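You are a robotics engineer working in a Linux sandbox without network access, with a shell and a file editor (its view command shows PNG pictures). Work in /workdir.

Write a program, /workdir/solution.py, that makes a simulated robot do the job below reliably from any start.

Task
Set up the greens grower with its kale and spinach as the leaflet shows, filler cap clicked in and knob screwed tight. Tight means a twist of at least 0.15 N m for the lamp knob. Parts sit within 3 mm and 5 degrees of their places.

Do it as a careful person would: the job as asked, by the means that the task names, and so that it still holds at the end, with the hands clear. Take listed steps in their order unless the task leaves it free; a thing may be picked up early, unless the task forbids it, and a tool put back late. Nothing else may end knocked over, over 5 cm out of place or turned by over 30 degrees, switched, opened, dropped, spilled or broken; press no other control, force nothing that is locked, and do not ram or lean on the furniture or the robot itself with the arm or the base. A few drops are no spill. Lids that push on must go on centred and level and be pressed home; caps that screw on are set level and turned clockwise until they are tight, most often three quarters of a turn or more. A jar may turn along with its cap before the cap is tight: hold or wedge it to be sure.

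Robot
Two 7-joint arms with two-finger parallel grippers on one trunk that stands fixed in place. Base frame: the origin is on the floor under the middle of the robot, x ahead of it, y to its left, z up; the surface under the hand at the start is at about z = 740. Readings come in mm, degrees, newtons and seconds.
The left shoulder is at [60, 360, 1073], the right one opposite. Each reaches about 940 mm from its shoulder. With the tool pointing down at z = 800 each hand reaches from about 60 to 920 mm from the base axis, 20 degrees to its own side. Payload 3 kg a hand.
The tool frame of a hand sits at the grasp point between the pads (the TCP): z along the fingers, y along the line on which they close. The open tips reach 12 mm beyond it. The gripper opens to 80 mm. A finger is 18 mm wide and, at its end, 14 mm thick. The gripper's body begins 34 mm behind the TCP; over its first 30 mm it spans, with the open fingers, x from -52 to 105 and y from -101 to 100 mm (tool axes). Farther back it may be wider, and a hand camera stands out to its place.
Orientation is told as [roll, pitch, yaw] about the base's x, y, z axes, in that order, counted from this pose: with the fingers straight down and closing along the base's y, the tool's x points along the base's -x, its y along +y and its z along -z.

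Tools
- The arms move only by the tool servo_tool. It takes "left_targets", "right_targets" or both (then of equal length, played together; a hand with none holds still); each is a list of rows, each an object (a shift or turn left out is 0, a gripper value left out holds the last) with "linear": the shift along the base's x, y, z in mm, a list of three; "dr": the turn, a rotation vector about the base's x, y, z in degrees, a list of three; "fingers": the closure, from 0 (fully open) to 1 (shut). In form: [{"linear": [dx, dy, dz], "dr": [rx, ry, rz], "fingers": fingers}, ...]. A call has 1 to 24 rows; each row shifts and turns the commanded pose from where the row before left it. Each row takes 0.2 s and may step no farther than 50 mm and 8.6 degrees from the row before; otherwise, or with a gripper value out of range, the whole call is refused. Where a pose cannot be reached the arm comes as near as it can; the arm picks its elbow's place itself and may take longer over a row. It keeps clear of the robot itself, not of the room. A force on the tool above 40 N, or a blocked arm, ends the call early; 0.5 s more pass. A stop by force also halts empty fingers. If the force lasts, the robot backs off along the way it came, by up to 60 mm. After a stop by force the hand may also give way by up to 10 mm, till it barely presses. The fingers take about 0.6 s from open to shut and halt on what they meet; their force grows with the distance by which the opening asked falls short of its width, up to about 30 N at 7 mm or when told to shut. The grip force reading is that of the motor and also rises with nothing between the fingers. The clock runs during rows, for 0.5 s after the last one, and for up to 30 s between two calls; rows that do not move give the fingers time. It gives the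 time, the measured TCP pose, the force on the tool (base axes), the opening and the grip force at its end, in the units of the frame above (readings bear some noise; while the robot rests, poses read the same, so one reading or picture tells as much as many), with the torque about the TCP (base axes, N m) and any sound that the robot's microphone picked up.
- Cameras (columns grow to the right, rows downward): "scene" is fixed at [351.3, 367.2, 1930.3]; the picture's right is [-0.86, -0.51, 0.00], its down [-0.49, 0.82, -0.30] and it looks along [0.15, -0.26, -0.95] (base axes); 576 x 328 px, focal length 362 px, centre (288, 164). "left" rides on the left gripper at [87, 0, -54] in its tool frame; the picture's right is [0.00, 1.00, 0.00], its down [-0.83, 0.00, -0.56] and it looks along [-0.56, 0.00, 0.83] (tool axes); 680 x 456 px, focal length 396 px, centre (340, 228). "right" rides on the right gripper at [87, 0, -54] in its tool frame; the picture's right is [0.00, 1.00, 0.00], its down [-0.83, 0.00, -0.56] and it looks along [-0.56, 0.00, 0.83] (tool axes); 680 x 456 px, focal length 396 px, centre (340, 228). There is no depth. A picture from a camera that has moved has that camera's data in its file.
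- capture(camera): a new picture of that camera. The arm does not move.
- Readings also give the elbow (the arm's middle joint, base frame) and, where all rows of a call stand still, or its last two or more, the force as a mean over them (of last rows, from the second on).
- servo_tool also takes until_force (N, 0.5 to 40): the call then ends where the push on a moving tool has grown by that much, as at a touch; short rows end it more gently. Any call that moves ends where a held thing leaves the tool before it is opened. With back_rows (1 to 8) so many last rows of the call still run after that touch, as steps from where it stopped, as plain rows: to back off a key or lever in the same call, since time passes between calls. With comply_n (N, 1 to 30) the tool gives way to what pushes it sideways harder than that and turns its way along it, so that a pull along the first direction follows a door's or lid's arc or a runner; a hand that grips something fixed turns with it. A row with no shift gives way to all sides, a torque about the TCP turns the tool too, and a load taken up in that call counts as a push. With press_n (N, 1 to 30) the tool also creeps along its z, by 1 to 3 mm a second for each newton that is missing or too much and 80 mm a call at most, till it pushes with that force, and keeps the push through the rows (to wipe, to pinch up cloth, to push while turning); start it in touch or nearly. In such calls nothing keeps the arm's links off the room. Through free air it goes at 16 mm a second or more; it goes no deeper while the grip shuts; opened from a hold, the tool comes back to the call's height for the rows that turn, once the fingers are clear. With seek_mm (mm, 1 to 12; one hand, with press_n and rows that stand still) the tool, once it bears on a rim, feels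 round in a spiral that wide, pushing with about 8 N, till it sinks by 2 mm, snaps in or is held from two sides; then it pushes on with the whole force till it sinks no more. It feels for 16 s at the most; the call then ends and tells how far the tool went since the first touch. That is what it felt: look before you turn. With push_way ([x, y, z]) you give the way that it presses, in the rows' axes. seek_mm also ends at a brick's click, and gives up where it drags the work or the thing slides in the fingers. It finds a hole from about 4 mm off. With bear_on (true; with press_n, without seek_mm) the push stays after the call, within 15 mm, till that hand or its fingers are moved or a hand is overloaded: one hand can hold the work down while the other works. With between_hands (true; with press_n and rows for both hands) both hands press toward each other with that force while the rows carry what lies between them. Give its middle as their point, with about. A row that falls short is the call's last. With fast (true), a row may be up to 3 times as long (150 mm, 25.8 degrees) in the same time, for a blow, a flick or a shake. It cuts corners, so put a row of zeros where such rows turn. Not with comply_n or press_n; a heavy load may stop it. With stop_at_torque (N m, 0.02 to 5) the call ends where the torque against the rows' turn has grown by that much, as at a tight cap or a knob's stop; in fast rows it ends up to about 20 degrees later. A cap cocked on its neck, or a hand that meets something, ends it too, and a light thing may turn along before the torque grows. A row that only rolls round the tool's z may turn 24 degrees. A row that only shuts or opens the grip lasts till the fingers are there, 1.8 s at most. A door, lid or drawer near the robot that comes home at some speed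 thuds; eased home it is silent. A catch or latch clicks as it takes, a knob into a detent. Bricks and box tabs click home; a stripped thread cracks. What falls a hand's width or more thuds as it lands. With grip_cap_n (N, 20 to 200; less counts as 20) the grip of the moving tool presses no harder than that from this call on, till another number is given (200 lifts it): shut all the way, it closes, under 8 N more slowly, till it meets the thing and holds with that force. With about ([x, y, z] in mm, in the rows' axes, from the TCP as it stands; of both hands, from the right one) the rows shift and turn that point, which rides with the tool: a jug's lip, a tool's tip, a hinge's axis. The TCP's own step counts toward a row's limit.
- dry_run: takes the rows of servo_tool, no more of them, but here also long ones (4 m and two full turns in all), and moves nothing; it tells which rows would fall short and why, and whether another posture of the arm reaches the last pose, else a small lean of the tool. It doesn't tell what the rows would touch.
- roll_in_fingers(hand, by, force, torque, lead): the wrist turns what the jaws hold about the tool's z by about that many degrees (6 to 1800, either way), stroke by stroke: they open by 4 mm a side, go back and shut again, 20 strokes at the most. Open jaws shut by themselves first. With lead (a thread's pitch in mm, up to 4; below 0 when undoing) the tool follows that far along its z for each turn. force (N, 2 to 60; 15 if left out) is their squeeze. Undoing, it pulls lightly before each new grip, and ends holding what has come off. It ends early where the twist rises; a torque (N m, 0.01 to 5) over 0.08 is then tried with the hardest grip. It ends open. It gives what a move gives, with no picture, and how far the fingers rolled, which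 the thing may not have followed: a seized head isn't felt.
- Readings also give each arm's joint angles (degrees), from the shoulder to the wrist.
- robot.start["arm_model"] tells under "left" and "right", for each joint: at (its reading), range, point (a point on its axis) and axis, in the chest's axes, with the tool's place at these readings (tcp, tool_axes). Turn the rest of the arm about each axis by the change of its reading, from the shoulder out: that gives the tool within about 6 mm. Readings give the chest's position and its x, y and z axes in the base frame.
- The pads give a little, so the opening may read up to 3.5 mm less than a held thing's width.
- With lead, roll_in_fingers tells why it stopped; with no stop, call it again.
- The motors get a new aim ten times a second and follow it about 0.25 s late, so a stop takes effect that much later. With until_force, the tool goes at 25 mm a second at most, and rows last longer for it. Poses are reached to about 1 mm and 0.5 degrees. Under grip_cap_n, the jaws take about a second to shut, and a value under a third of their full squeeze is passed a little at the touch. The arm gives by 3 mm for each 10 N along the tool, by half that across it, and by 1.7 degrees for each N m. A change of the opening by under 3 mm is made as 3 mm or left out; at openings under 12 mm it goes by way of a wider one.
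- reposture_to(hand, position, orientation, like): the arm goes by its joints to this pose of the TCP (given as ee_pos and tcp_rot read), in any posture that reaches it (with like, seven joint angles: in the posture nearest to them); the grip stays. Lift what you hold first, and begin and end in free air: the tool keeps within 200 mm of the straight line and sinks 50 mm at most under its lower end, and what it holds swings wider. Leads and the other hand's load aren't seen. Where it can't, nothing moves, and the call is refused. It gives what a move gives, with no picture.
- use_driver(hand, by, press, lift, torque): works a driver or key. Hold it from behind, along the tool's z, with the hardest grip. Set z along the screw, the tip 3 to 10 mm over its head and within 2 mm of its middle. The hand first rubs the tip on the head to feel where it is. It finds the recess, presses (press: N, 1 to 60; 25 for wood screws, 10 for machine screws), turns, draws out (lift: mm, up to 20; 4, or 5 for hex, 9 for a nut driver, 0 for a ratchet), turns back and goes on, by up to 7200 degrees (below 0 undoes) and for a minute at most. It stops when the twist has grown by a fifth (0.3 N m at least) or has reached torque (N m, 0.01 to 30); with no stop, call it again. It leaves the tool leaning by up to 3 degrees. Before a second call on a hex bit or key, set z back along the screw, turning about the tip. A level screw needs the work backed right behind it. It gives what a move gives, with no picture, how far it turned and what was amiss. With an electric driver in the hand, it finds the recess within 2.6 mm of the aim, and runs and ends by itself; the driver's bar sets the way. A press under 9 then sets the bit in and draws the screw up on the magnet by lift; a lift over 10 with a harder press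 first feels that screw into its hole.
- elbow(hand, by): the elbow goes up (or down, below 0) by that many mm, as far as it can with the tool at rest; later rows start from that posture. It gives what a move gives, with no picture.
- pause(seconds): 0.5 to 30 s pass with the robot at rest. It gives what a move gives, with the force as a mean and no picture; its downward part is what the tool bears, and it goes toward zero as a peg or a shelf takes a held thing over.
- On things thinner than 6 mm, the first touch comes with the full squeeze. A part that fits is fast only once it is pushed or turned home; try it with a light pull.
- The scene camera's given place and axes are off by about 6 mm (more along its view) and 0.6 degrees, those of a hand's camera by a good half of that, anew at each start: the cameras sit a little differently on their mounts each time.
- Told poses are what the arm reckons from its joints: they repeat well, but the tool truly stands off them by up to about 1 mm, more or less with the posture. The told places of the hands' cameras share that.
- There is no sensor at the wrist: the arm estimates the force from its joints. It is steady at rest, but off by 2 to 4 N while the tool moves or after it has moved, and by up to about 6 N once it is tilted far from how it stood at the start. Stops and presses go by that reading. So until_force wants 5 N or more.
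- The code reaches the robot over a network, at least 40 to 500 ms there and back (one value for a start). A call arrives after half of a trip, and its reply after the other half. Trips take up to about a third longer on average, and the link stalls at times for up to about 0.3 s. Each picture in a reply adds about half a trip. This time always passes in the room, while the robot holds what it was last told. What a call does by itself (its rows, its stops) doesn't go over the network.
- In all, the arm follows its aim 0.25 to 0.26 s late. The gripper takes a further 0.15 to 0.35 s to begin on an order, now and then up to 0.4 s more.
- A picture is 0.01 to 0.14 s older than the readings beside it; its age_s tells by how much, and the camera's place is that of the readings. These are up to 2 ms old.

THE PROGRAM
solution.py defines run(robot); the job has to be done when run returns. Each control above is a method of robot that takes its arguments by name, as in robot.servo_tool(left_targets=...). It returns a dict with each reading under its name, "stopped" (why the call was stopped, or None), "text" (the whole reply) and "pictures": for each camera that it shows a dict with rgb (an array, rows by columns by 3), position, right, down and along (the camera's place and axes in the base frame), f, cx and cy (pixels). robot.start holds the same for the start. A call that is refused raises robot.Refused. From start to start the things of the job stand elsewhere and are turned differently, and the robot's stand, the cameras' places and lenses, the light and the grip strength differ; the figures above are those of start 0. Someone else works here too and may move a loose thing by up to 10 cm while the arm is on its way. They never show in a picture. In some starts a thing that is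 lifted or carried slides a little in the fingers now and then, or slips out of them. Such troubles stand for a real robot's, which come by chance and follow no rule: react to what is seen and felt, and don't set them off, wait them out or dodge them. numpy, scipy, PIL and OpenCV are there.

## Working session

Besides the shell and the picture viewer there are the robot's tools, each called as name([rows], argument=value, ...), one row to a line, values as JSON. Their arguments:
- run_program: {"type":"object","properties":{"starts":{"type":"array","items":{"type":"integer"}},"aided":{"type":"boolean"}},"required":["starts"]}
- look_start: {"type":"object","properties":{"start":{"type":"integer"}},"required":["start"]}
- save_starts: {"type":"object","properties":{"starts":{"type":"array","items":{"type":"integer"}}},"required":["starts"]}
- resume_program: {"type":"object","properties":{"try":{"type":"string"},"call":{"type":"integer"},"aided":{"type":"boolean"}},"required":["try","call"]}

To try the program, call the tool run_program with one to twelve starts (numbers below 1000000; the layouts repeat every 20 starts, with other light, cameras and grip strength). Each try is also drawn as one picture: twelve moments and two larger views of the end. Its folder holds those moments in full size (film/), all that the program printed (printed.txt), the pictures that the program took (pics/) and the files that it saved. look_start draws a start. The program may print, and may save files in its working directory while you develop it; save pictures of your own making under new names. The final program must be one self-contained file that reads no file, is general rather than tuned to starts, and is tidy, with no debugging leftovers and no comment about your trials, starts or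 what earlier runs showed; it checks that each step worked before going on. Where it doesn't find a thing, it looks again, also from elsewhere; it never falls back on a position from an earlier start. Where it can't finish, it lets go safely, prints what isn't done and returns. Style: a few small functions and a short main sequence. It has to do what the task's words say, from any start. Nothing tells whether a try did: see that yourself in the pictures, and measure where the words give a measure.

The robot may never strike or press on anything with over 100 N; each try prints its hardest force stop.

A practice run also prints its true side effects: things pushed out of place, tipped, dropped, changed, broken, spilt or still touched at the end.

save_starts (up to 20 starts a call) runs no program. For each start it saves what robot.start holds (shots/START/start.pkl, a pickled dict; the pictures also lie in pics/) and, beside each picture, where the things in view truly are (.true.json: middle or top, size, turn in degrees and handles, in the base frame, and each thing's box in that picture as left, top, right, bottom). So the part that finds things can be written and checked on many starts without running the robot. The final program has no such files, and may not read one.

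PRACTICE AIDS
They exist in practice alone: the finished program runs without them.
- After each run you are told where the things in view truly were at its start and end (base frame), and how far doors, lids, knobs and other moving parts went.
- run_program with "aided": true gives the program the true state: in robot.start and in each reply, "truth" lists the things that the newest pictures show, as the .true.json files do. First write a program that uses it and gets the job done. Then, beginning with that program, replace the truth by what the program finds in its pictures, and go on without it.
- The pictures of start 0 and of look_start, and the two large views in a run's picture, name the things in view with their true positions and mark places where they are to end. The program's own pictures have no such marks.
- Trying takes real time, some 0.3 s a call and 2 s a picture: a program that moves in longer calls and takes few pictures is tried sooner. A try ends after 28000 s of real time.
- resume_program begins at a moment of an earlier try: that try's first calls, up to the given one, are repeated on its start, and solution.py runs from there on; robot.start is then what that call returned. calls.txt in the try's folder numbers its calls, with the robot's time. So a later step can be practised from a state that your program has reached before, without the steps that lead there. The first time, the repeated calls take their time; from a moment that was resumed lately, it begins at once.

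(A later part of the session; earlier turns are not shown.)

View /workdir/v/a.png

```bash
cd /workdir; ls; wc -l src/*.py dev.py dv.py util.py; cat build.sh; cat src/1_geometry.py src/2_parts.py
```

```text
build.sh
cache
cal1.pkl
cal1.py
col.py
dev.py
dv.py
explib.py
geo.py
m1.py
m2.py
m3.py
m4.py
o1.txt
o2.txt
ov.py
pics
runs
shots
solution.py
src
start0
t1.py
t2.py
util.py
v
  128 src/1_geometry.py
   99 src/2_parts.py
  318 src/3_vision.py
  132 src/4_hand.py
   84 src/5_scene.py
  239 src/6_job.py
   49 dev.py
   24 dv.py
   25 util.py
 1098 total
#!/bin/bash
cd /workdir; cat src/[1-9]*.py > solution.py; [ "$1" = final ] || cat dev.py >> solution.py; python3 -c "import ast;ast.parse(open('solution.py').read())"
"""Assembles the greens grower as its leaflet shows.

Poses are 4x4 matrices; lengths are in mm and angles in degrees.
"""
import itertools
from dataclasses import dataclass, field

import cv2
import numpy as np
from scipy.spatial import ConvexHull
from scipy.spatial.transform import Rotation

TABLE, MAT = 740.0, 748.0
UP = np.array([0.0, 0.0, 1.0])
DOWN = np.diag([-1.0, 1.0, -1.0, 1.0])     # the tool with its fingers straight down


class Mishap(Exception):
    """A step did not work out."""


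# ---------------------------------------------------------------- poses

def pose(x=0.0, y=0.0, z=0.0, roll=0.0, pitch=0.0, yaw=0.0):
    T = np.eye(4)
    T[:3, :3] = Rotation.from_euler("xyz", [roll, pitch, yaw], degrees=True).as_matrix()
    T[:3, 3] = x, y, z
    return T


def motion(step):
    """The pose of a shift and a rotation vector, six numbers in all."""
    T = np.eye(4)
    T[:3, :3] = Rotation.from_rotvec(step[3:], degrees=True).as_matrix()
    T[:3, 3] = step[:3]
    return T


def inv(T):
    return np.linalg.inv(T)


def apply(T, points):
    return np.asarray(points, float) @ T[:3, :3].T + T[:3, 3]


def shifted(T, shift):
    T = T.copy()
    T[:3, 3] += shift
    return T


def turn_between(A, B):
    """The rotation vector, in base axes, that takes A to B."""
    return Rotation.from_matrix(B[:3, :3] @ A[:3, :3].T).as_rotvec(degrees=True)


def length(v):
    return np.linalg.norm(v, axis=-1)


def heading(v):
    return np.degrees(np.arctan2(v[1], v[0]))


def tilt(T):
    return np.degrees(np.arccos(np.clip(T[2, 2], -1, 1)))


# ---------------------------------------------------------------- shapes

class Solid:
    """A convex body."""

    def __init__(self, corners):
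        self.corners = np.array(corners, float)
        self.planes = np.unique(ConvexHull(self.corners).equations.round(5), axis=0)

    def distance(self, points):
        """How far points lie outside (at least); below zero inside."""
        return (points @ self.planes[:, :3].T + self.planes[:, 3]).max(-1)

    def cuts(self, eye, points, grow, beyond=1.0):
        """Which lines of sight pass through the body, if it is grown by so much."""
        gap = -(self.planes[:, :3] @ eye + self.planes[:, 3] - grow)
        rate = (points - eye) @ self.planes[:, :3].T
        at = gap / np.where(abs(rate) < 1e-9, 1e-9, rate)
        enter = np.where(rate < 0, at, 0).max(1)
        return enter < np.minimum(np.where(rate >= 0, at, np.inf).min(1), beyond)

    def top(self, T, places):
        """The height of the posed body over these places on the table; 0 beside it."""
        planes = self.planes @ inv(T)
        rate = np.where(abs(planes[:, 2]) < 1e-6, 1e-6, planes[:, 2])
        at = -(places @ planes[:, :2].T + planes[:, 3]) / rate
        high = at[..., rate > 0].min(-1)
        return np.where(high >= at[..., rate < 0].max(-1), high, 0)

    def skin(self, step):
        """The corners, and points about that far apart on the surface."""
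        points = grid_in(self.corners.min(0), self.corners.max(0), step)
        gaps = points @ self.planes[:, :3].T + self.planes[:, 3]
        depth = gaps.max(1, keepdims=True)
        points -= depth * self.planes[gaps.argmax(1), :3]
        return np.vstack([self.corners, points[(depth[:, 0] > -step) & (self.distance(points) < 0.01)]])


def box(xs, ys, zs):
    return Solid(list(itertools.product(xs, ys, zs)))


def circle(r, z, x=0.0, y=0.0, sides=36):
    a = np.arange(sides) * 2 * np.pi / sides
    return np.c_[x + r * np.cos(a), y + r * np.sin(a), np.full(sides, z)]


def oblong(width, depth, z, x=0.0, y=0.0):
    return np.array([[x + a * width / 2, y + b * depth / 2, z]
                     for a, b in ((-1, -1), (1, -1), (1, 1), (-1, 1))])


def lathe(*profile):
    return Solid(np.vstack([circle(r, z) for r, z in profile]))


def grid_in(low, high, step):
    axes = [np.arange(a + (b - a) % step / 2, b + 1e-6, step) for a, b in zip(low, high)]
    return np.stack(np.meshgrid(*axes, indexing="ij"), -1).reshape(-1, len(axes))


BRIGHT, PALE, DARK = np.array([[0.5, 0.5, 0.7], [0.8, 0.55, 0.2], [-0.58, -0.58, -0.58]])


@dataclass(eq=False)
class Shape:
    """What a kind of part looks like, in its own frame, with z up as it is to stand."""
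    name: str
    colour: str
    solids: list
    tones: list = ()                             # how the first solids' outlines stand out in RGB
    marks: list = field(default_factory=list)    # (level loop, tone of its inside)
    turns: int = 0                               # its symmetry about z; 0 if it is round
    leans: tuple = (0,)                          # the tilts at which it can rest
    bulk: list = None                            # the bodies that show its colour

    def __post_init__(self):
        self.bulk = self.bulk or self.solids
        self.corners = np.vstack([s.corners for s in self.solids])
        low, high = self.corners.min(0), self.corners.max(0)
        self.middle, self.size = (low + high) / 2, length(high - low)
        self.skin = np.vstack([s.skin(5) for s in self.solids])

    def distance(self, points):
        return np.min([s.distance(points) for s in self.solids], axis=0)


def ring(outer, inner, z):
    """A flat ring as a chain of small bodies."""
    rims = np.stack([circle(r, z + dz, sides=12) for r in (outer + .5, inner) for dz in (-3, 3)], 1)
    return [Solid(np.vstack([a, b])) for a, b in zip(rims, np.roll(rims, 1, 0))]


BASKET_HOLES = [(x, 18) for x in (-90, -30, 30, 90)]
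GAUGE_HOLE, FILLER_HOLE = (-80, -33), (80, -33)
PUMP_FRAME, SOCKET = (0, -25), (0, 78)

TANK = Shape(
    "tank", "white", turns=1,
    solids=[box((-130, 130), (-60, 60), (0, 4)), box((-16, 16), (60, 94), (0, 62))]
    + [box((-130, 130), (56 * s, 60 * s), (0, 70)) for s in (-1, 1)]
    + [box((126 * s, 130 * s), (-60, 60), (0, 70)) for s in (-1, 1)],
    bulk=[box((-130, 130), (-60, 60), (50, 70)), box((-16, 16), (60, 94), (50, 62))],
    marks=[(oblong(260, 120, 70), BRIGHT), (oblong(252, 112, 70), -BRIGHT),
           (oblong(16.8, 16.8, 62, *SOCKET), DARK), (oblong(32, 32, 62, *SOCKET), BRIGHT)])
DECK = Shape(
    "deck", "green", turns=1, tones=[(-0.6, 0.8, -0.2)],
    solids=[box((-130, 130), (-60, 60), (-4, 0)), box((-125, 125), (-55, 55), (-12, -4)),
            box((-25, 25), (-40, -28), (0, 22))],
    bulk=[box((-130, 130), (-60, 60), (-5, 0))],
    marks=[(circle(r, 0, *xy), (0.1, -0.95, 0.2))
           for r, xy in [(17.1, xy) for xy in BASKET_HOLES] + [(5.4, GAUGE_HOLE), (12.7, FILLER_HOLE)]])
LAMP = Shape(
    "lamp", "white", turns=1, tones=[PALE] * 3,
    solids=[box((-15, 15), (-15, 15), (0, 24)), box((-12, 12), (-36, -15), (0, 12)),
            box((-110, 110), (-90, -36), (1, 11))],
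    marks=[(oblong(11.9, 11.9, 24), DARK)])
POST = Shape(
    "post", "white", turns=4, leans=(90,), tones=[PALE] * 2,
    solids=[box((-8, 8), (-8, 8), (0, 170)), box((-5.5, 5.5), (-5.5, 5.5), (170, 193)),
            lathe((3, 193), (3, 205))])
PUMP = Shape(
    "pump", "blue", turns=2, tones=[(-0.8, -0.6, 0.1)], bulk=[box((-22, 22), (-17, 17), (0, 34))],
    solids=[Solid([(a * x, b * y, z) for a in (-1, 1) for b in (-1, 1) for x, y, z in (
        (22, 16, 1), (21, 17, 1), (21, 16, 0), (22, 16, 33), (21, 17, 33), (21, 16, 34))]),
        lathe((4.2, 34), (4.2, 46))])
BASKET = Shape(
    "basket", "dark", leans=(0, 78), tones=[DARK] * 3,
    solids=[lathe((12, 0), (13.2, 2), (16.6, 40)), lathe((22, 40), (22, 43)), lathe((18, 43), (18, 52))])
LEAVES = lathe((9, 54), (13, 60), (11, 65))
PLUG = Shape(
    "plug", "dark", leans=(0, 86), tones=[DARK], bulk=[lathe((9.3, 0), (12.2, 44))],
    solids=[lathe((9.3, 0), (12.6, 50)), LEAVES])
DOME = Shape(
    "dome", "ring", solids=[lathe((22, 0), (22, 22), (16, 33), (6, 38))], bulk=ring(22, 18.85, 3),
    marks=[(circle(22, 3), BRIGHT), (circle(18.85, 3), -BRIGHT)])
GAUGE = Shape(
    "gauge", "red", leans=(0, 86), tones=[(0.4, -0.7, -0.6), BRIGHT], bulk=[lathe((9, 56), (9, 72))],
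    solids=[lathe((9, 56), (9, 72)), lathe((4.8, 0), (4.8, 56))])
CAP = Shape(
    "filler cap", "yellow", tones=[(0.5, 0.3, -0.8)] * 2,
    solids=[lathe((16.9, 7.3), (16.9, 20)), lathe((11.8, 0), (11.8, 7.3))])
KNOB = Shape("knob", "dark", tones=[DARK], solids=[lathe((14.7, 0), (14.7, 19.5))])


@dataclass(eq=False)
class Thing:
    shape: Shape
    pose: np.ndarray
    support: float = 0.0     # the share of its edges that the pictures bore out

    @property
    def middle(self):
        return apply(self.pose, self.shape.middle)

    @property
    def bottom(self):
        return apply(self.pose, self.shape.corners)[:, 2].min()
```

```bash
cd /workdir; cat src/3_vision.py
```

```text
# ---------------------------------------------------------------- pictures

def fingers(gap):
    """The two fingers in the tool frame."""
    tip = ((9, 0, 12), (9, 14, 12), (10, 0, -8), (10, 16, -8))
    shank = ((10, 2, -8), (10, 16, -8), (14, 14, -34), (14, 42, -34))
    return [Solid([(a * x, side * (gap / 2 + y), z) for a in (-1, 1) for x, y, z in part])
            for side in (-1, 1) for part in (tip, shank)]


class View:
    """A picture of a hand's camera; mount is that camera's correction, shared by all its views."""

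    def __init__(self, picture, mount, tool, gap):
        self.rgb = picture["rgb"].astype(np.float32)
        axes = np.array([picture["right"], picture["down"], picture["along"]], float).T
        self.told = np.eye(4)
        self.told[:3, :3] = Rotation.from_matrix(axes).as_matrix()
        self.told[:3, 3] = picture["position"]
        self.f, self.centre = picture["f"], np.array([picture["cx"], picture["cy"]]) - 0.5
        self.mount, self.tool, self.fingers = mount, tool, fingers(gap)
        self.colours = None
        self.clear = self.past_fingers()

    @property
    def camera(self):
        return self.told @ motion(self.mount)

    def project(self, points):
        local = apply(inv(self.camera), points)
        return local[..., :2] / np.maximum(local[..., 2:], 1) * self.f + self.centre

    def frames(self, pixels, margin=4):
        return ((pixels > margin) & (pixels < np.array(self.rgb.shape[1::-1]) - 1 - margin)).all(-1)

    def sample(self, image, pixels, kind=cv2.INTER_LINEAR):
        pixels = pixels.astype(np.float32)
        return cv2.remap(image, pixels[..., 0], pixels[..., 1], kind, borderMode=cv2.BORDER_REPLICATE)

    def past_fingers(self):
        """1 where the picture shows the room and not the fingers."""
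        covered = np.zeros(self.rgb.shape[:2], np.uint8)
        for finger in self.fingers:
            outline = self.project(apply(self.tool, finger.corners)).astype(np.int32)
            cv2.fillConvexPoly(covered, cv2.convexHull(outline), 1)
        return 1 - cv2.dilate(covered, np.ones((45, 45), np.uint8)).astype(np.float32)

    def colour(self, name):
        """How much each pixel has that colour, from 0 to 1."""
        self.colours = self.colours or classify(self.rgb)
        return self.colours[name]


def ramp(value, zero, one):
    return np.clip((value - zero) / (one - zero), 0, 1)


def classify(rgb):
    """Maps of the parts' colours, with the wooden table as the reference for light and cast."""
    some = rgb[::4, ::4].reshape(-1, 3)
    wood = some[(some[:, 0] > some[:, 1]) & (some[:, 1] > 1.12 * some[:, 2]) & (some[:, 0] > 100)]
    gain = np.array([190, 165, 130]) / np.median(wood, 0) if len(wood) > 0.05 * len(some) else np.ones(3)
    r, g, b = cv2.split(np.log(cv2.GaussianBlur(rgb, (0, 0), 0.7) * gain.astype(np.float32) + 8))
    warm, cool, light = r - g, b - g, np.maximum(np.maximum(r, g), b) - np.log(198.0).item()
    disc = cv2.getStructuringElement(cv2.MORPH_ELLIPSE, (9, 9))
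    return {
        "white": ramp(b - r, -0.26, -0.16) * ramp(b - r, 0.3, 0.18) * ramp(abs(warm + cool), 0.3, 0.2)
        * ramp(light, -0.9, -0.7),
        "wood": ramp(b - r, -0.2, -0.28) * ramp(cool, -0.5, -0.4) * ramp(abs(warm - 0.15), 0.15, 0.1)
        * ramp(light, -0.8, -0.6),
        "mat": ramp(b - r, 0.15, 0.25) * ramp(b - r, 0.75, 0.62),
        "green": ramp(warm, -0.05, -0.15) * ramp(cool, -0.05, -0.15),
        "purple": ramp(warm, 0.15, 0.3) * ramp(cool, 0.05, 0.2),
        "blue": ramp(b - r, 0.62, 0.85),
        "yellow": ramp(cool, -0.55, -0.8) * ramp(warm, -0.1, 0.0),
        "red": ramp(warm, 0.6, 0.85) * ramp(b - r, -0.45, -0.65),
        "dark": ramp(light, -0.52, -0.75) * ramp(b - r, 0.27, 0.14),
        "ring": ramp(cv2.morphologyEx(b, cv2.MORPH_TOPHAT, disc), 0.04, 0.14) * ramp(light, -0.7, -0.4)
        * ramp(b - r, -0.3, -0.2),
    }


# ---------------------------------------------------------------- measuring a part by its edges

def spread(loop, view):
    """Points along a closed loop, a few pixels apart, and their outward normals in the picture."""
    pixels = view.project(loop)
    sides = np.roll(pixels, -1, 0) - pixels
    ends = np.cumsum(length(sides))
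    count = int(np.clip(ends[-1] / 3, 8, 120))
    at = (np.arange(count) + 0.5) * ends[-1] / count
    side = np.searchsorted(ends, at)
    left = ((ends[side] - at) / length(sides[side]))[:, None]
    sense = np.sign(cv2.contourArea(pixels.astype(np.float32), True))
    normals = sides[side, ::-1] * [sense, -sense] / length(sides[side])[:, None]
    return loop[side] * left + np.roll(loop, -1, 0)[side] * (1 - left), normals


def visible_edges(thing, view, others):
    """The thing's edges that nothing hides: points, normals in the picture and tones."""
    shape, eye = thing.shape, view.camera[:3, 3]
    own_eye, own = apply(inv(thing.pose), eye), inv(thing.pose)
    loops = [(apply(thing.pose, loop), tone, None) for loop, tone in shape.marks if own_eye[2] > loop[0, 2]]
    for solid, tone in zip(shape.solids, shape.tones):
        corners = apply(thing.pose, solid.corners)
        hull = cv2.convexHull(view.project(corners).astype(np.float32), returnPoints=False)
        loops.append((corners[hull[:, 0]], tone, solid))
    screens = [(inv(view.tool), s, 2.5) for s in view.fingers]
    screens += [(inv(o.pose), s, 0.5) for o in others if o is not thing and o.shape is not DOME
                and in_line(eye, thing, o) for s in o.shape.solids]
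    found = [np.zeros((0, 8))]
    for loop, tone, source in loops:
        points, normals = spread(loop, view)
        keep = view.frames(view.project(points))
        for solid in shape.solids if shape is not DOME else ():
            if solid is not source:
                grow, beyond = (-0.3, 1.0) if source is None else (0.7, np.inf)
                keep &= ~solid.cuts(own_eye, apply(own, points), grow, beyond)
        found.append(np.c_[points, normals, np.tile(tone, (len(points), 1))][keep])
    found = np.vstack(found)
    for to_local, solid, grow in screens:
        found = found[~solid.cuts(apply(to_local, eye), apply(to_local, found[:, :3]), grow)]
    return found[:, :3], found[:, 3:5], found[:, 5:]


def in_line(eye, thing, other):
    way = (thing.middle - eye) / length(thing.middle - eye)
    return length(np.cross(other.middle - eye, way)) < (thing.shape.size + other.shape.size) / 2


def edge_offsets(view, pixels, normals, tones, reach):
    """How many pixels farther out each edge really lies; NaN where there is none."""
    steps = np.arange(-reach - 1.5, reach + 1.6, 0.5)
    line = pixels[:, None] + normals[:, None] * steps[:, None]
    across = (normals[:, ::-1] * [1, -1])[:, None]
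    profile = sum(view.sample(view.rgb, line + k * across, cv2.INTER_CUBIC) for k in (-1, 0, 1)) / 3
    fall = ((profile[:, :-2] - profile[:, 2:]) * tones[:, None]).sum(-1)
    before, here, after, steps = fall[:, :-2], fall[:, 1:-1], fall[:, 2:], steps[2:-2]
    merit = np.where((here >= before) & (here > after) & (here > 6), here, 0) * np.exp(-(steps / reach) ** 2)
    best = np.arange(len(merit)), merit.argmax(1)
    bend = np.minimum(before[best] - 2 * here[best] + after[best], -1e-6)
    return np.where(merit[best] > 0, steps[best[1]] + (before[best] - after[best]) / bend / 4, np.nan)


def edge_equations(thing, view, others, reach):
    """The edges' offsets and how they change with a motion of the thing and of the camera."""
    points, normals, tones = visible_edges(thing, view, others)
    if not len(points):
        return np.zeros(0), np.zeros((0, 6)), np.zeros((0, 6))
    offsets = edge_offsets(view, view.project(points), normals, tones, reach)
    camera = view.camera
    local = apply(inv(camera), points)
    slope = np.c_[normals, -(normals * local[:, :2]).sum(1) / local[:, 2]] * view.f / local[:, 2:]
    world = slope @ camera[:3, :3].T
    return (offsets, np.c_[world, np.radians(np.cross(points - thing.middle, world))],
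            -np.c_[slope, np.radians(np.cross(local, slope))])


def robust_step(offsets, slopes, drift, doubt, scale):
    """The least-squares step that heeds the prior and passes over stray edges."""
    good = ~np.isnan(offsets)
    offsets, slopes, step = offsets[good], slopes[good], np.zeros(len(doubt))
    for _ in range(5):
        weighted = slopes.T / (1 + ((offsets - slopes @ step) / scale) ** 2)
        step = np.linalg.solve(weighted @ slopes + np.diag(doubt ** -2), weighted @ offsets - drift / doubt ** 2)
    return step


def fit(things, views, doubt, others=(), reaches=(6, 4, 2.5, 2), axes=np.eye(3), calibrate=False):
    """Moves the things till their edges lie on those in the pictures.

    doubt is how far each may be off along and about the given axes. With calibrate, the
    camera's mount is corrected as well.
    """
    count = len(things)
    doubt = np.r_[np.tile(np.array(doubt, float), count), ([5] * 3 + [0.5] * 3) * calibrate]
    drift = np.r_[np.zeros(6 * count), views[0].mount if calibrate else []]
    frame = np.kron(np.eye(2), axes)
    for reach in reaches:
        offsets, slopes, owner = [], [], []
        for (i, thing), view in itertools.product(enumerate(things), views):
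            off, by_thing, by_camera = edge_equations(thing, view, others, reach)
            rows = np.zeros((len(off), 6 * count + 6))
            rows[:, 6 * i:6 * i + 6], rows[:, -6:] = by_thing @ frame, by_camera
            offsets.append(off), slopes.append(rows[:, :len(doubt)]), owner.append(np.full(len(off), i))
        offsets, slopes, owner = np.concatenate(offsets), np.vstack(slopes), np.concatenate(owner)
        step = robust_step(offsets, slopes, drift, doubt, reach / 3)
        drift += step
        hit = abs(offsets - slopes @ step) < 1.2
        for i, thing in enumerate(things):
            middle = thing.middle
            thing.pose = shifted(motion(frame @ step[6 * i:6 * i + 6]) @ shifted(thing.pose, -middle), middle)
            thing.support = hit[owner == i].sum() / max((owner == i).sum(), 15)
        if calibrate:
            views[0].mount += step[-6:]


# ---------------------------------------------------------------- finding parts on the table

CELL = 3.0
LEVELS = TABLE + np.arange(3, 90, 6)


def from_above(view, colour, low, cells, z, cell=CELL):
    """Where a patch of the level z shows that colour, and where it is in view at all."""
    lens = np.array([[view.f, 0, view.centre[0]], [0, view.f, view.centre[1]], [0, 0, 1]])
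    plane = np.array([[0, cell, low[0]], [cell, 0, low[1]], [0, 0, z], [0, 0, 1]])
    warp = lens @ inv(view.camera)[:3] @ plane
    return np.array([cv2.warpPerspective(image, warp, (int(cells[1]), int(cells[0])),
                                         flags=cv2.INTER_LINEAR | cv2.WARP_INVERSE_MAP)
                     for image in (view.colour(colour).astype(np.float32) * view.clear, view.clear)])


def colour_level(views, colour, low, cells, z, cell=CELL):
    """The share of the views that show the colour, over a patch of the level z."""
    votes, seen = sum(from_above(view, colour, low, cells, z, cell) for view in views)
    return votes / np.maximum(seen, 1.3)


def resting_poses(shape):
    """The ways the shape can rest, with its middle over the origin."""
    for lean in shape.leans:
        span = 360 if lean else 360 / (shape.turns or 360)
        for yaw in np.arange(0, span, 4 if shape.size > 150 else 15):
            T = pose(pitch=lean, yaw=yaw)
            T = shifted(T, -apply(T, shape.middle))
            yield shifted(T, UP * ((TABLE + MAT) / 2 - apply(T, shape.corners)[:, 2].min()))


def stencil(shape, T, radius):
    """Cells in the posed shape and cells just beside it, as (level, x, y)."""
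    heights = apply(T, np.vstack([s.corners for s in shape.bulk]))[:, 2]
    levels = np.flatnonzero((LEVELS >= heights.min()) & (LEVELS <= heights.max()))
    cells = np.random.default_rng(0).integers([levels[0], -radius, -radius],
                                              [levels[-1] + 1, radius + 1, radius + 1], (8000, 3))
    points = apply(inv(T), np.c_[cells[:, 1:] * CELL, LEVELS[cells[:, 0]]])
    distance = np.min([s.distance(points) for s in shape.bulk], axis=0)
    return cells[distance <= 0][:120], cells[(distance > 4) & (distance < 9)][:120]


def guesses(shape, views, area, count):
    """Rough poses at which the shape's colour fills it and stops at its sides, best first."""
    radius = int(shape.size / 2 / CELL) + 3
    low = np.array(area[0], float)
    nx, ny = size = ((area[1] - low) / CELL).astype(int)
    volume = [colour_level(views, shape.colour, low - radius * CELL, size + 2 * radius, z) for z in LEVELS]
    peaks = []
    for T in resting_poses(shape):
        inside, beside = (sum(volume[k][i:i + nx, j:j + ny] for k, i, j in cells + [0, radius, radius])
                          / max(len(cells), 1) for cells in stencil(shape, T, radius))
        score = inside - 0.7 * beside
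        for i, j in np.argwhere((score > 0.2) & (score == cv2.dilate(score, np.ones((9, 9))))):
            peaks.append((score[i, j], Thing(shape, shifted(T, [*low + CELL * np.array([i, j]), 0]))))
    best = []
    for _, new in sorted(peaks, key=lambda peak: -peak[0]):
        if len(best) < count and not any(length(new.middle - old.middle) < shape.size / 3
                                         and length(turn_between(new.pose, old.pose)) < 70 for old in best):
            best.append(new)
    return best


def colour_share(thing, views, colour=None, points=None):
    """How much of the thing, or of the given points on it, shows that colour."""
    if points is None:
        points = np.vstack([0.75 * s.corners + 0.25 * s.corners.mean(0) for s in thing.shape.bulk])
        points = points if thing.shape is not DOME else circle(20.4, 3)
    shown = seen = 0.0
    for view in views:
        pixels = view.project(apply(thing.pose, points))[None]
        clear = view.sample(view.clear, pixels) * view.frames(pixels)
        shown += (view.sample(view.colour(colour or thing.shape.colour), pixels) * clear).sum()
        seen += clear.sum()
    return shown / max(seen, len(points) / 2)


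def overlap(a, b):
    """How deep a reaches into b."""
    if length(a.middle - b.middle) > (a.shape.size + b.shape.size) / 2:
        return -np.inf
    return -b.shape.distance(apply(inv(b.pose) @ a.pose, a.shape.skin)).min()


def settle(thing, views, others):
    """Measures a loose thing again, upright on the table or a mat if that is how it seems to stand."""
    if tilt(thing.pose) < 8:
        floor = min((TABLE, MAT), key=lambda z: abs(z - thing.bottom))
        thing.pose = pose(*thing.middle[:2], yaw=heading(thing.pose[:3, 0])) @ pose(*-thing.shape.middle)
        thing.pose[2, 3] += floor - thing.bottom
        fit([thing], views, (3, 3, 0.5, 0.05, 0.05, 3), others, reaches=(3, 2))
    else:
        fit([thing], views, (3, 3, 2, 3, 3, 3), others, reaches=(3, 2))


def find(wanted, views, area, known=()):
    """The things that the views show in the area; wanted gives the number of each shape."""
    rated = []
    for shape, count in wanted.items():
        for thing in guesses(shape, views, area, (3 * count + 5) * len(shape.leans)):
            start = thing.pose
            tries = []
            for wobble in (0.3,) if shape.size > 150 else (1, 8):
                thing = Thing(shape, start)
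                fit([thing], views, (8, 8, 4, wobble, wobble, 10), known,
                    reaches=(16, 12, 8, 6, 4, 3, 2) if shape.size > 150 else (8, 6, 4, 3, 2))
                tries.append((thing.support * colour_share(thing, views) - wobble / 200, thing))
            rated.append(max(tries, key=lambda pair: pair[0]))
    found = []
    for merit, thing in sorted(rated, key=lambda pair: -pair[0]):
        thing.merit = merit
        room = sum(t.shape is thing.shape for t in found) < wanted[thing.shape]
        if merit > 0.3 and room and all(max(overlap(thing, t), overlap(t, thing)) < 4 for t in [*found, *known]):
            found.append(thing)
    for thing in found:
        settle(thing, views, [*found, *known])
    find.rated = rated
    return found
```

```bash
cd /workdir; cat src/4_hand.py src/5_scene.py
```

```text
# ---------------------------------------------------------------- the arms

def spins(axes, degrees):
    """Rotation matrices about one axis, for many angles."""
    return Rotation.from_rotvec(np.outer(degrees, axes), degrees=True).as_matrix()


class Hand:
    def __init__(self, robot, side):
        self.robot, self.side, self.reply = robot, side, robot.start
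        self.sign = 1 if side == "left" else -1
        self.model = {k: np.array(v, float) for k, v in robot.start["arm_model"][side].items()}
        self.chest = np.array(robot.start["chest position"], float)
        self.shoulder = self.chest + self.model["point"][0]
        self.mount = np.zeros(6)
        self.aim = self.pose
        self.load = None

    def reading(self, name):
        return np.array(self.reply[f"{self.side}_{name}"], float)

    @property
    def pose(self):
        return pose(*self.reading("ee_pos"), *self.reading("tcp_rot")) @ DOWN

    @property
    def gap(self):
        return float(self.reading("finger_gap"))

    def forward(self, joints):
        """The tool's places, axes and Jacobians for many sets of joint angles."""
        m = self.model
        R, t = np.tile(np.eye(3), (len(joints), 1, 1)), np.tile(self.chest, (len(joints), 1))
        points, axes = [], []
        for axis, point, angles in zip(m["axis"], m["point"], (joints - m["at"]).T):
            points.append(R @ point + t), axes.append(R @ axis)
            R = R @ spins(axis, angles)
            t = points[-1] - R @ point
        tip, points, axes = R @ m["tcp"] + t, np.stack(points, 1), np.stack(axes, 1)
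        jacobian = np.concatenate([np.cross(axes, tip[:, None] - points) / 300, axes], 2)
        return tip, R @ m["tool_axes"].T, jacobian.transpose(0, 2, 1)

    def postures(self, poses):
        """Elbow-up joint angles for each pose, and how awkward they are (inf if out of reach)."""
        goals = np.repeat(np.array(poses), 3, axis=0)
        low, high = self.model["range"].T + [[8], [-8]]
        joints = np.tile([0.0, 15, 0, 120, 0, 60, 0], (len(goals), 1))
        joints[:, 0] = -self.sign * heading((goals[:, :3, 3] - self.shoulder).T)
        joints[:, 6] = np.tile([-150, -45, 60], len(poses))
        for _ in range(40):
            tip, R, J = self.forward(joints)
            error = np.c_[(goals[:, :3, 3] - tip) / 300,
                          Rotation.from_matrix(goals[:, :3, :3] @ R.transpose(0, 2, 1)).as_rotvec()]
            relax = (-np.radians(joints) * [0, 0, 0.4, 0, 0.05, 0, 0])[..., None]
            Jt = J.transpose(0, 2, 1)
            step = relax + Jt @ np.linalg.solve(J @ Jt + 1e-4 * np.eye(6), error[..., None] - J @ relax)
            step = np.degrees(step[..., 0])
            joints = np.clip(joints + step / np.maximum(1, abs(step).max(1, keepdims=True) / 25), low, high)
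        cramped = np.maximum(0, 25 - np.minimum(joints - low, high - joints)).sum(1)
        cost = abs(joints) @ [0, 0, 1, 0, 0.2, 0, 0.1] + 2 * cramped
        cost = np.where(length(error) < 3e-3, cost, np.inf).reshape(-1, 3)
        return joints.reshape(-1, 3, 7)[np.arange(len(cost)), cost.argmin(1)], cost.min(1)

    def swing(self, goal):
        """Goes through free air by the joints."""
        joints, cost = self.postures([goal])
        if np.isinf(cost[0]):
            raise Mishap("a pose is out of reach")
        angles = Rotation.from_matrix((goal @ DOWN)[:3, :3]).as_euler("xyz", degrees=True)
        self.reply = self.robot.reposture_to(hand=self.side, position=goal[:3, 3].tolist(),
                                             orientation=angles.tolist(), like=joints[0].tolist())
        self.aim = goal
        if self.reply["stopped"]:
            self.aim = self.pose
            raise Mishap(self.reply["stopped"])

    def servo(self, rows, **options):
        self.reply = self.robot.servo_tool(**{f"{self.side}_targets": rows}, **options)
        return self.reply["stopped"]

    def move(self, goal, step=40, **options):
        """Goes straight to the goal; returns why it stopped short, if it did."""
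        shift, turn = goal[:3, 3] - self.aim[:3, 3], turn_between(self.aim, goal)
        count = int(max(length(shift) / step, length(turn) / 8)) + 1
        row = {"linear": (shift / count).tolist(), "dr": (turn / count).tolist()}
        for done in range(0, count, 24):
            stopped = self.servo([row] * min(24, count - done), **options)
            if stopped:
                self.aim = self.pose
                return stopped
        self.aim = goal
        return None

    def go(self, goal, step=40, **options):
        stopped = self.move(goal, step, **options)
        if stopped:
            raise Mishap(stopped)

    def rise(self, height):
        if self.aim[2, 3] < height - 1:
            self.go(shifted(self.aim, UP * (height - self.aim[2, 3])))

    def travel(self, goal, height):
        """Up to that height, across, and down to the goal."""
        self.rise(height)
        self.swing(shifted(goal, UP * max(0, height - goal[2, 3])))
        if goal[2, 3] < height:
            self.go(goal)

    def open(self, gap):
        self.servo([{"fingers": float(np.clip(1 - gap / 80, 0, 1))}])

    def shut(self, force=200):
        self.servo([{"fingers": 1.0}], grip_cap_n=force)
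        self.servo([{}])

    def press(self, force, seconds=0.6, **options):
        """Pushes straight down with that force."""
        self.servo([{}] * int(seconds / 0.2 + 0.5), press_n=force, push_way=[0, 0, -1], **options)
        self.aim = self.pose

    def look(self):
        self.reply = self.robot.capture(camera=self.side)
        return View(self.reply["pictures"][self.side], self.mount, self.pose, self.gap)


def eyeing(point, distance, yaw, pitch):
    """The tool pose at which its camera looks at the point from that far."""
    tool = pose(pitch=pitch, yaw=yaw) @ DOWN
    return shifted(tool, point - apply(tool, np.array([87, 0, -54]) + distance * np.array([-0.56, 0, 0.83])))


# ---------------------------------------------------------------- what is where, and where a hand fits

MAP_LOW, MAP_CELLS, MAP_CELL = np.array([100.0, -800.0]), np.array([500, 850]), 2.0
MAP = MAP_LOW + MAP_CELL * np.moveaxis(np.indices(MAP_CELLS), 0, -1)
MARGINS = (0, 2, 4, 8)
HAND_BODY = np.vstack([solid.skin(10) for solid in (
    Solid([(a * x, b * 102, z) for a in (-1, 1) for b in (-1, 1) for x, z in ((24, -32), (33, -48), (33, -105))]),
    box((-54, -30), (-18, 18), (-80, -36)), box((72, 107), (-17, 17), (-77, -34)),
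    box((30, 80), (-9, 9), (-92, -53)), lathe((50, -105), (90, -120), (90, -160), (60, -260)))])


def disc(radius):
    return cv2.getStructuringElement(cv2.MORPH_ELLIPSE, (int(radius / MAP_CELL) * 2 + 1,) * 2)


def cells(points):
    """The map's cells under these points."""
    index = np.clip(np.round((points[..., :2] - MAP_LOW) / MAP_CELL).astype(int), 0, MAP_CELLS - 1)
    return index[..., 0], index[..., 1]


def heights(things):
    """A map of the tops of these things."""
    top = np.zeros(MAP_CELLS, np.float32)
    for thing in things:
        for solid in thing.shape.solids:
            patch = tuple(slice(c.min(), c.max() + 1) for c in cells(apply(thing.pose, solid.corners)))
            top[patch] = np.maximum(top[patch], solid.top(thing.pose, MAP[patch]))
    return top


class Scene:
    def __init__(self):
        self.loose, self.grower = [], []
        self.ground = np.full(MAP_CELLS, TABLE, np.float32)
        self.bare = np.zeros(MAP_CELLS, bool)

    @property
    def things(self):
        return self.loose + self.grower

    @property
    def cruising_height(self):
        return max([950.0] + [2 * t.middle[2] - t.bottom + 90 for t in self.grower])

    def chart(self, views):
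        """Maps the bare table, the mats and whatever large and pale stands about, such as the leaflet."""
        def shown(colour, z):
            return np.max([from_above(v, colour, MAP_LOW, MAP_CELLS, z, MAP_CELL)[0] for v in views], 0) > 0.6

        def tidy(mask, close, keep):
            mask = cv2.morphologyEx(mask.astype(np.uint8), cv2.MORPH_CLOSE, disc(close))
            return cv2.morphologyEx(mask, cv2.MORPH_OPEN, disc(keep)) > 0

        taken = cv2.dilate(heights(self.things), disc(6)) > 0
        wood = shown("wood", TABLE)
        mat = tidy(shown("mat", MAT), 30, 20)
        tall = tidy(shown("white", TABLE) & ~wood & ~mat & ~taken, 6, 30)
        self.ground = np.select([tall, mat], [TABLE + 300, MAT], TABLE).astype(np.float32)
        self.bare = tidy(wood | taken, 4, 4) & ~mat & ~tall

    def obstacles(self, but=None):
        return np.maximum(self.ground, heights([t for t in self.things if t is not but]))

    def costs(self, hand, poses, gap, but=None):
        """How ill each tool pose suits: inf if it is out of reach or the hand would touch something."""
        top = self.obstacles(but)
        skin = np.vstack([HAND_BODY] + [finger.skin(4) for finger in fingers(gap)])
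        points = np.array([apply(T, skin) for T in poses])
        under = cells(points)
        tight = np.array([(points[..., 2] < cv2.dilate(top, disc(m))[under]).any(1) for m in MARGINS])
        cost = np.where(tight[0], np.inf, [150, 40, 15] @ tight[1:])
        free = np.flatnonzero(~tight[0])
        if len(free):
            low = [poses[i] for i in free]
            high = [shifted(T, UP * max(70, self.cruising_height - T[2, 3])) for T in low]
            cost[free] += hand.postures(low + high)[1].reshape(2, -1).max(0)
        return cost

    def shift_grower(self, change):
        for thing in self.grower:
            thing.pose = change @ thing.pose
```

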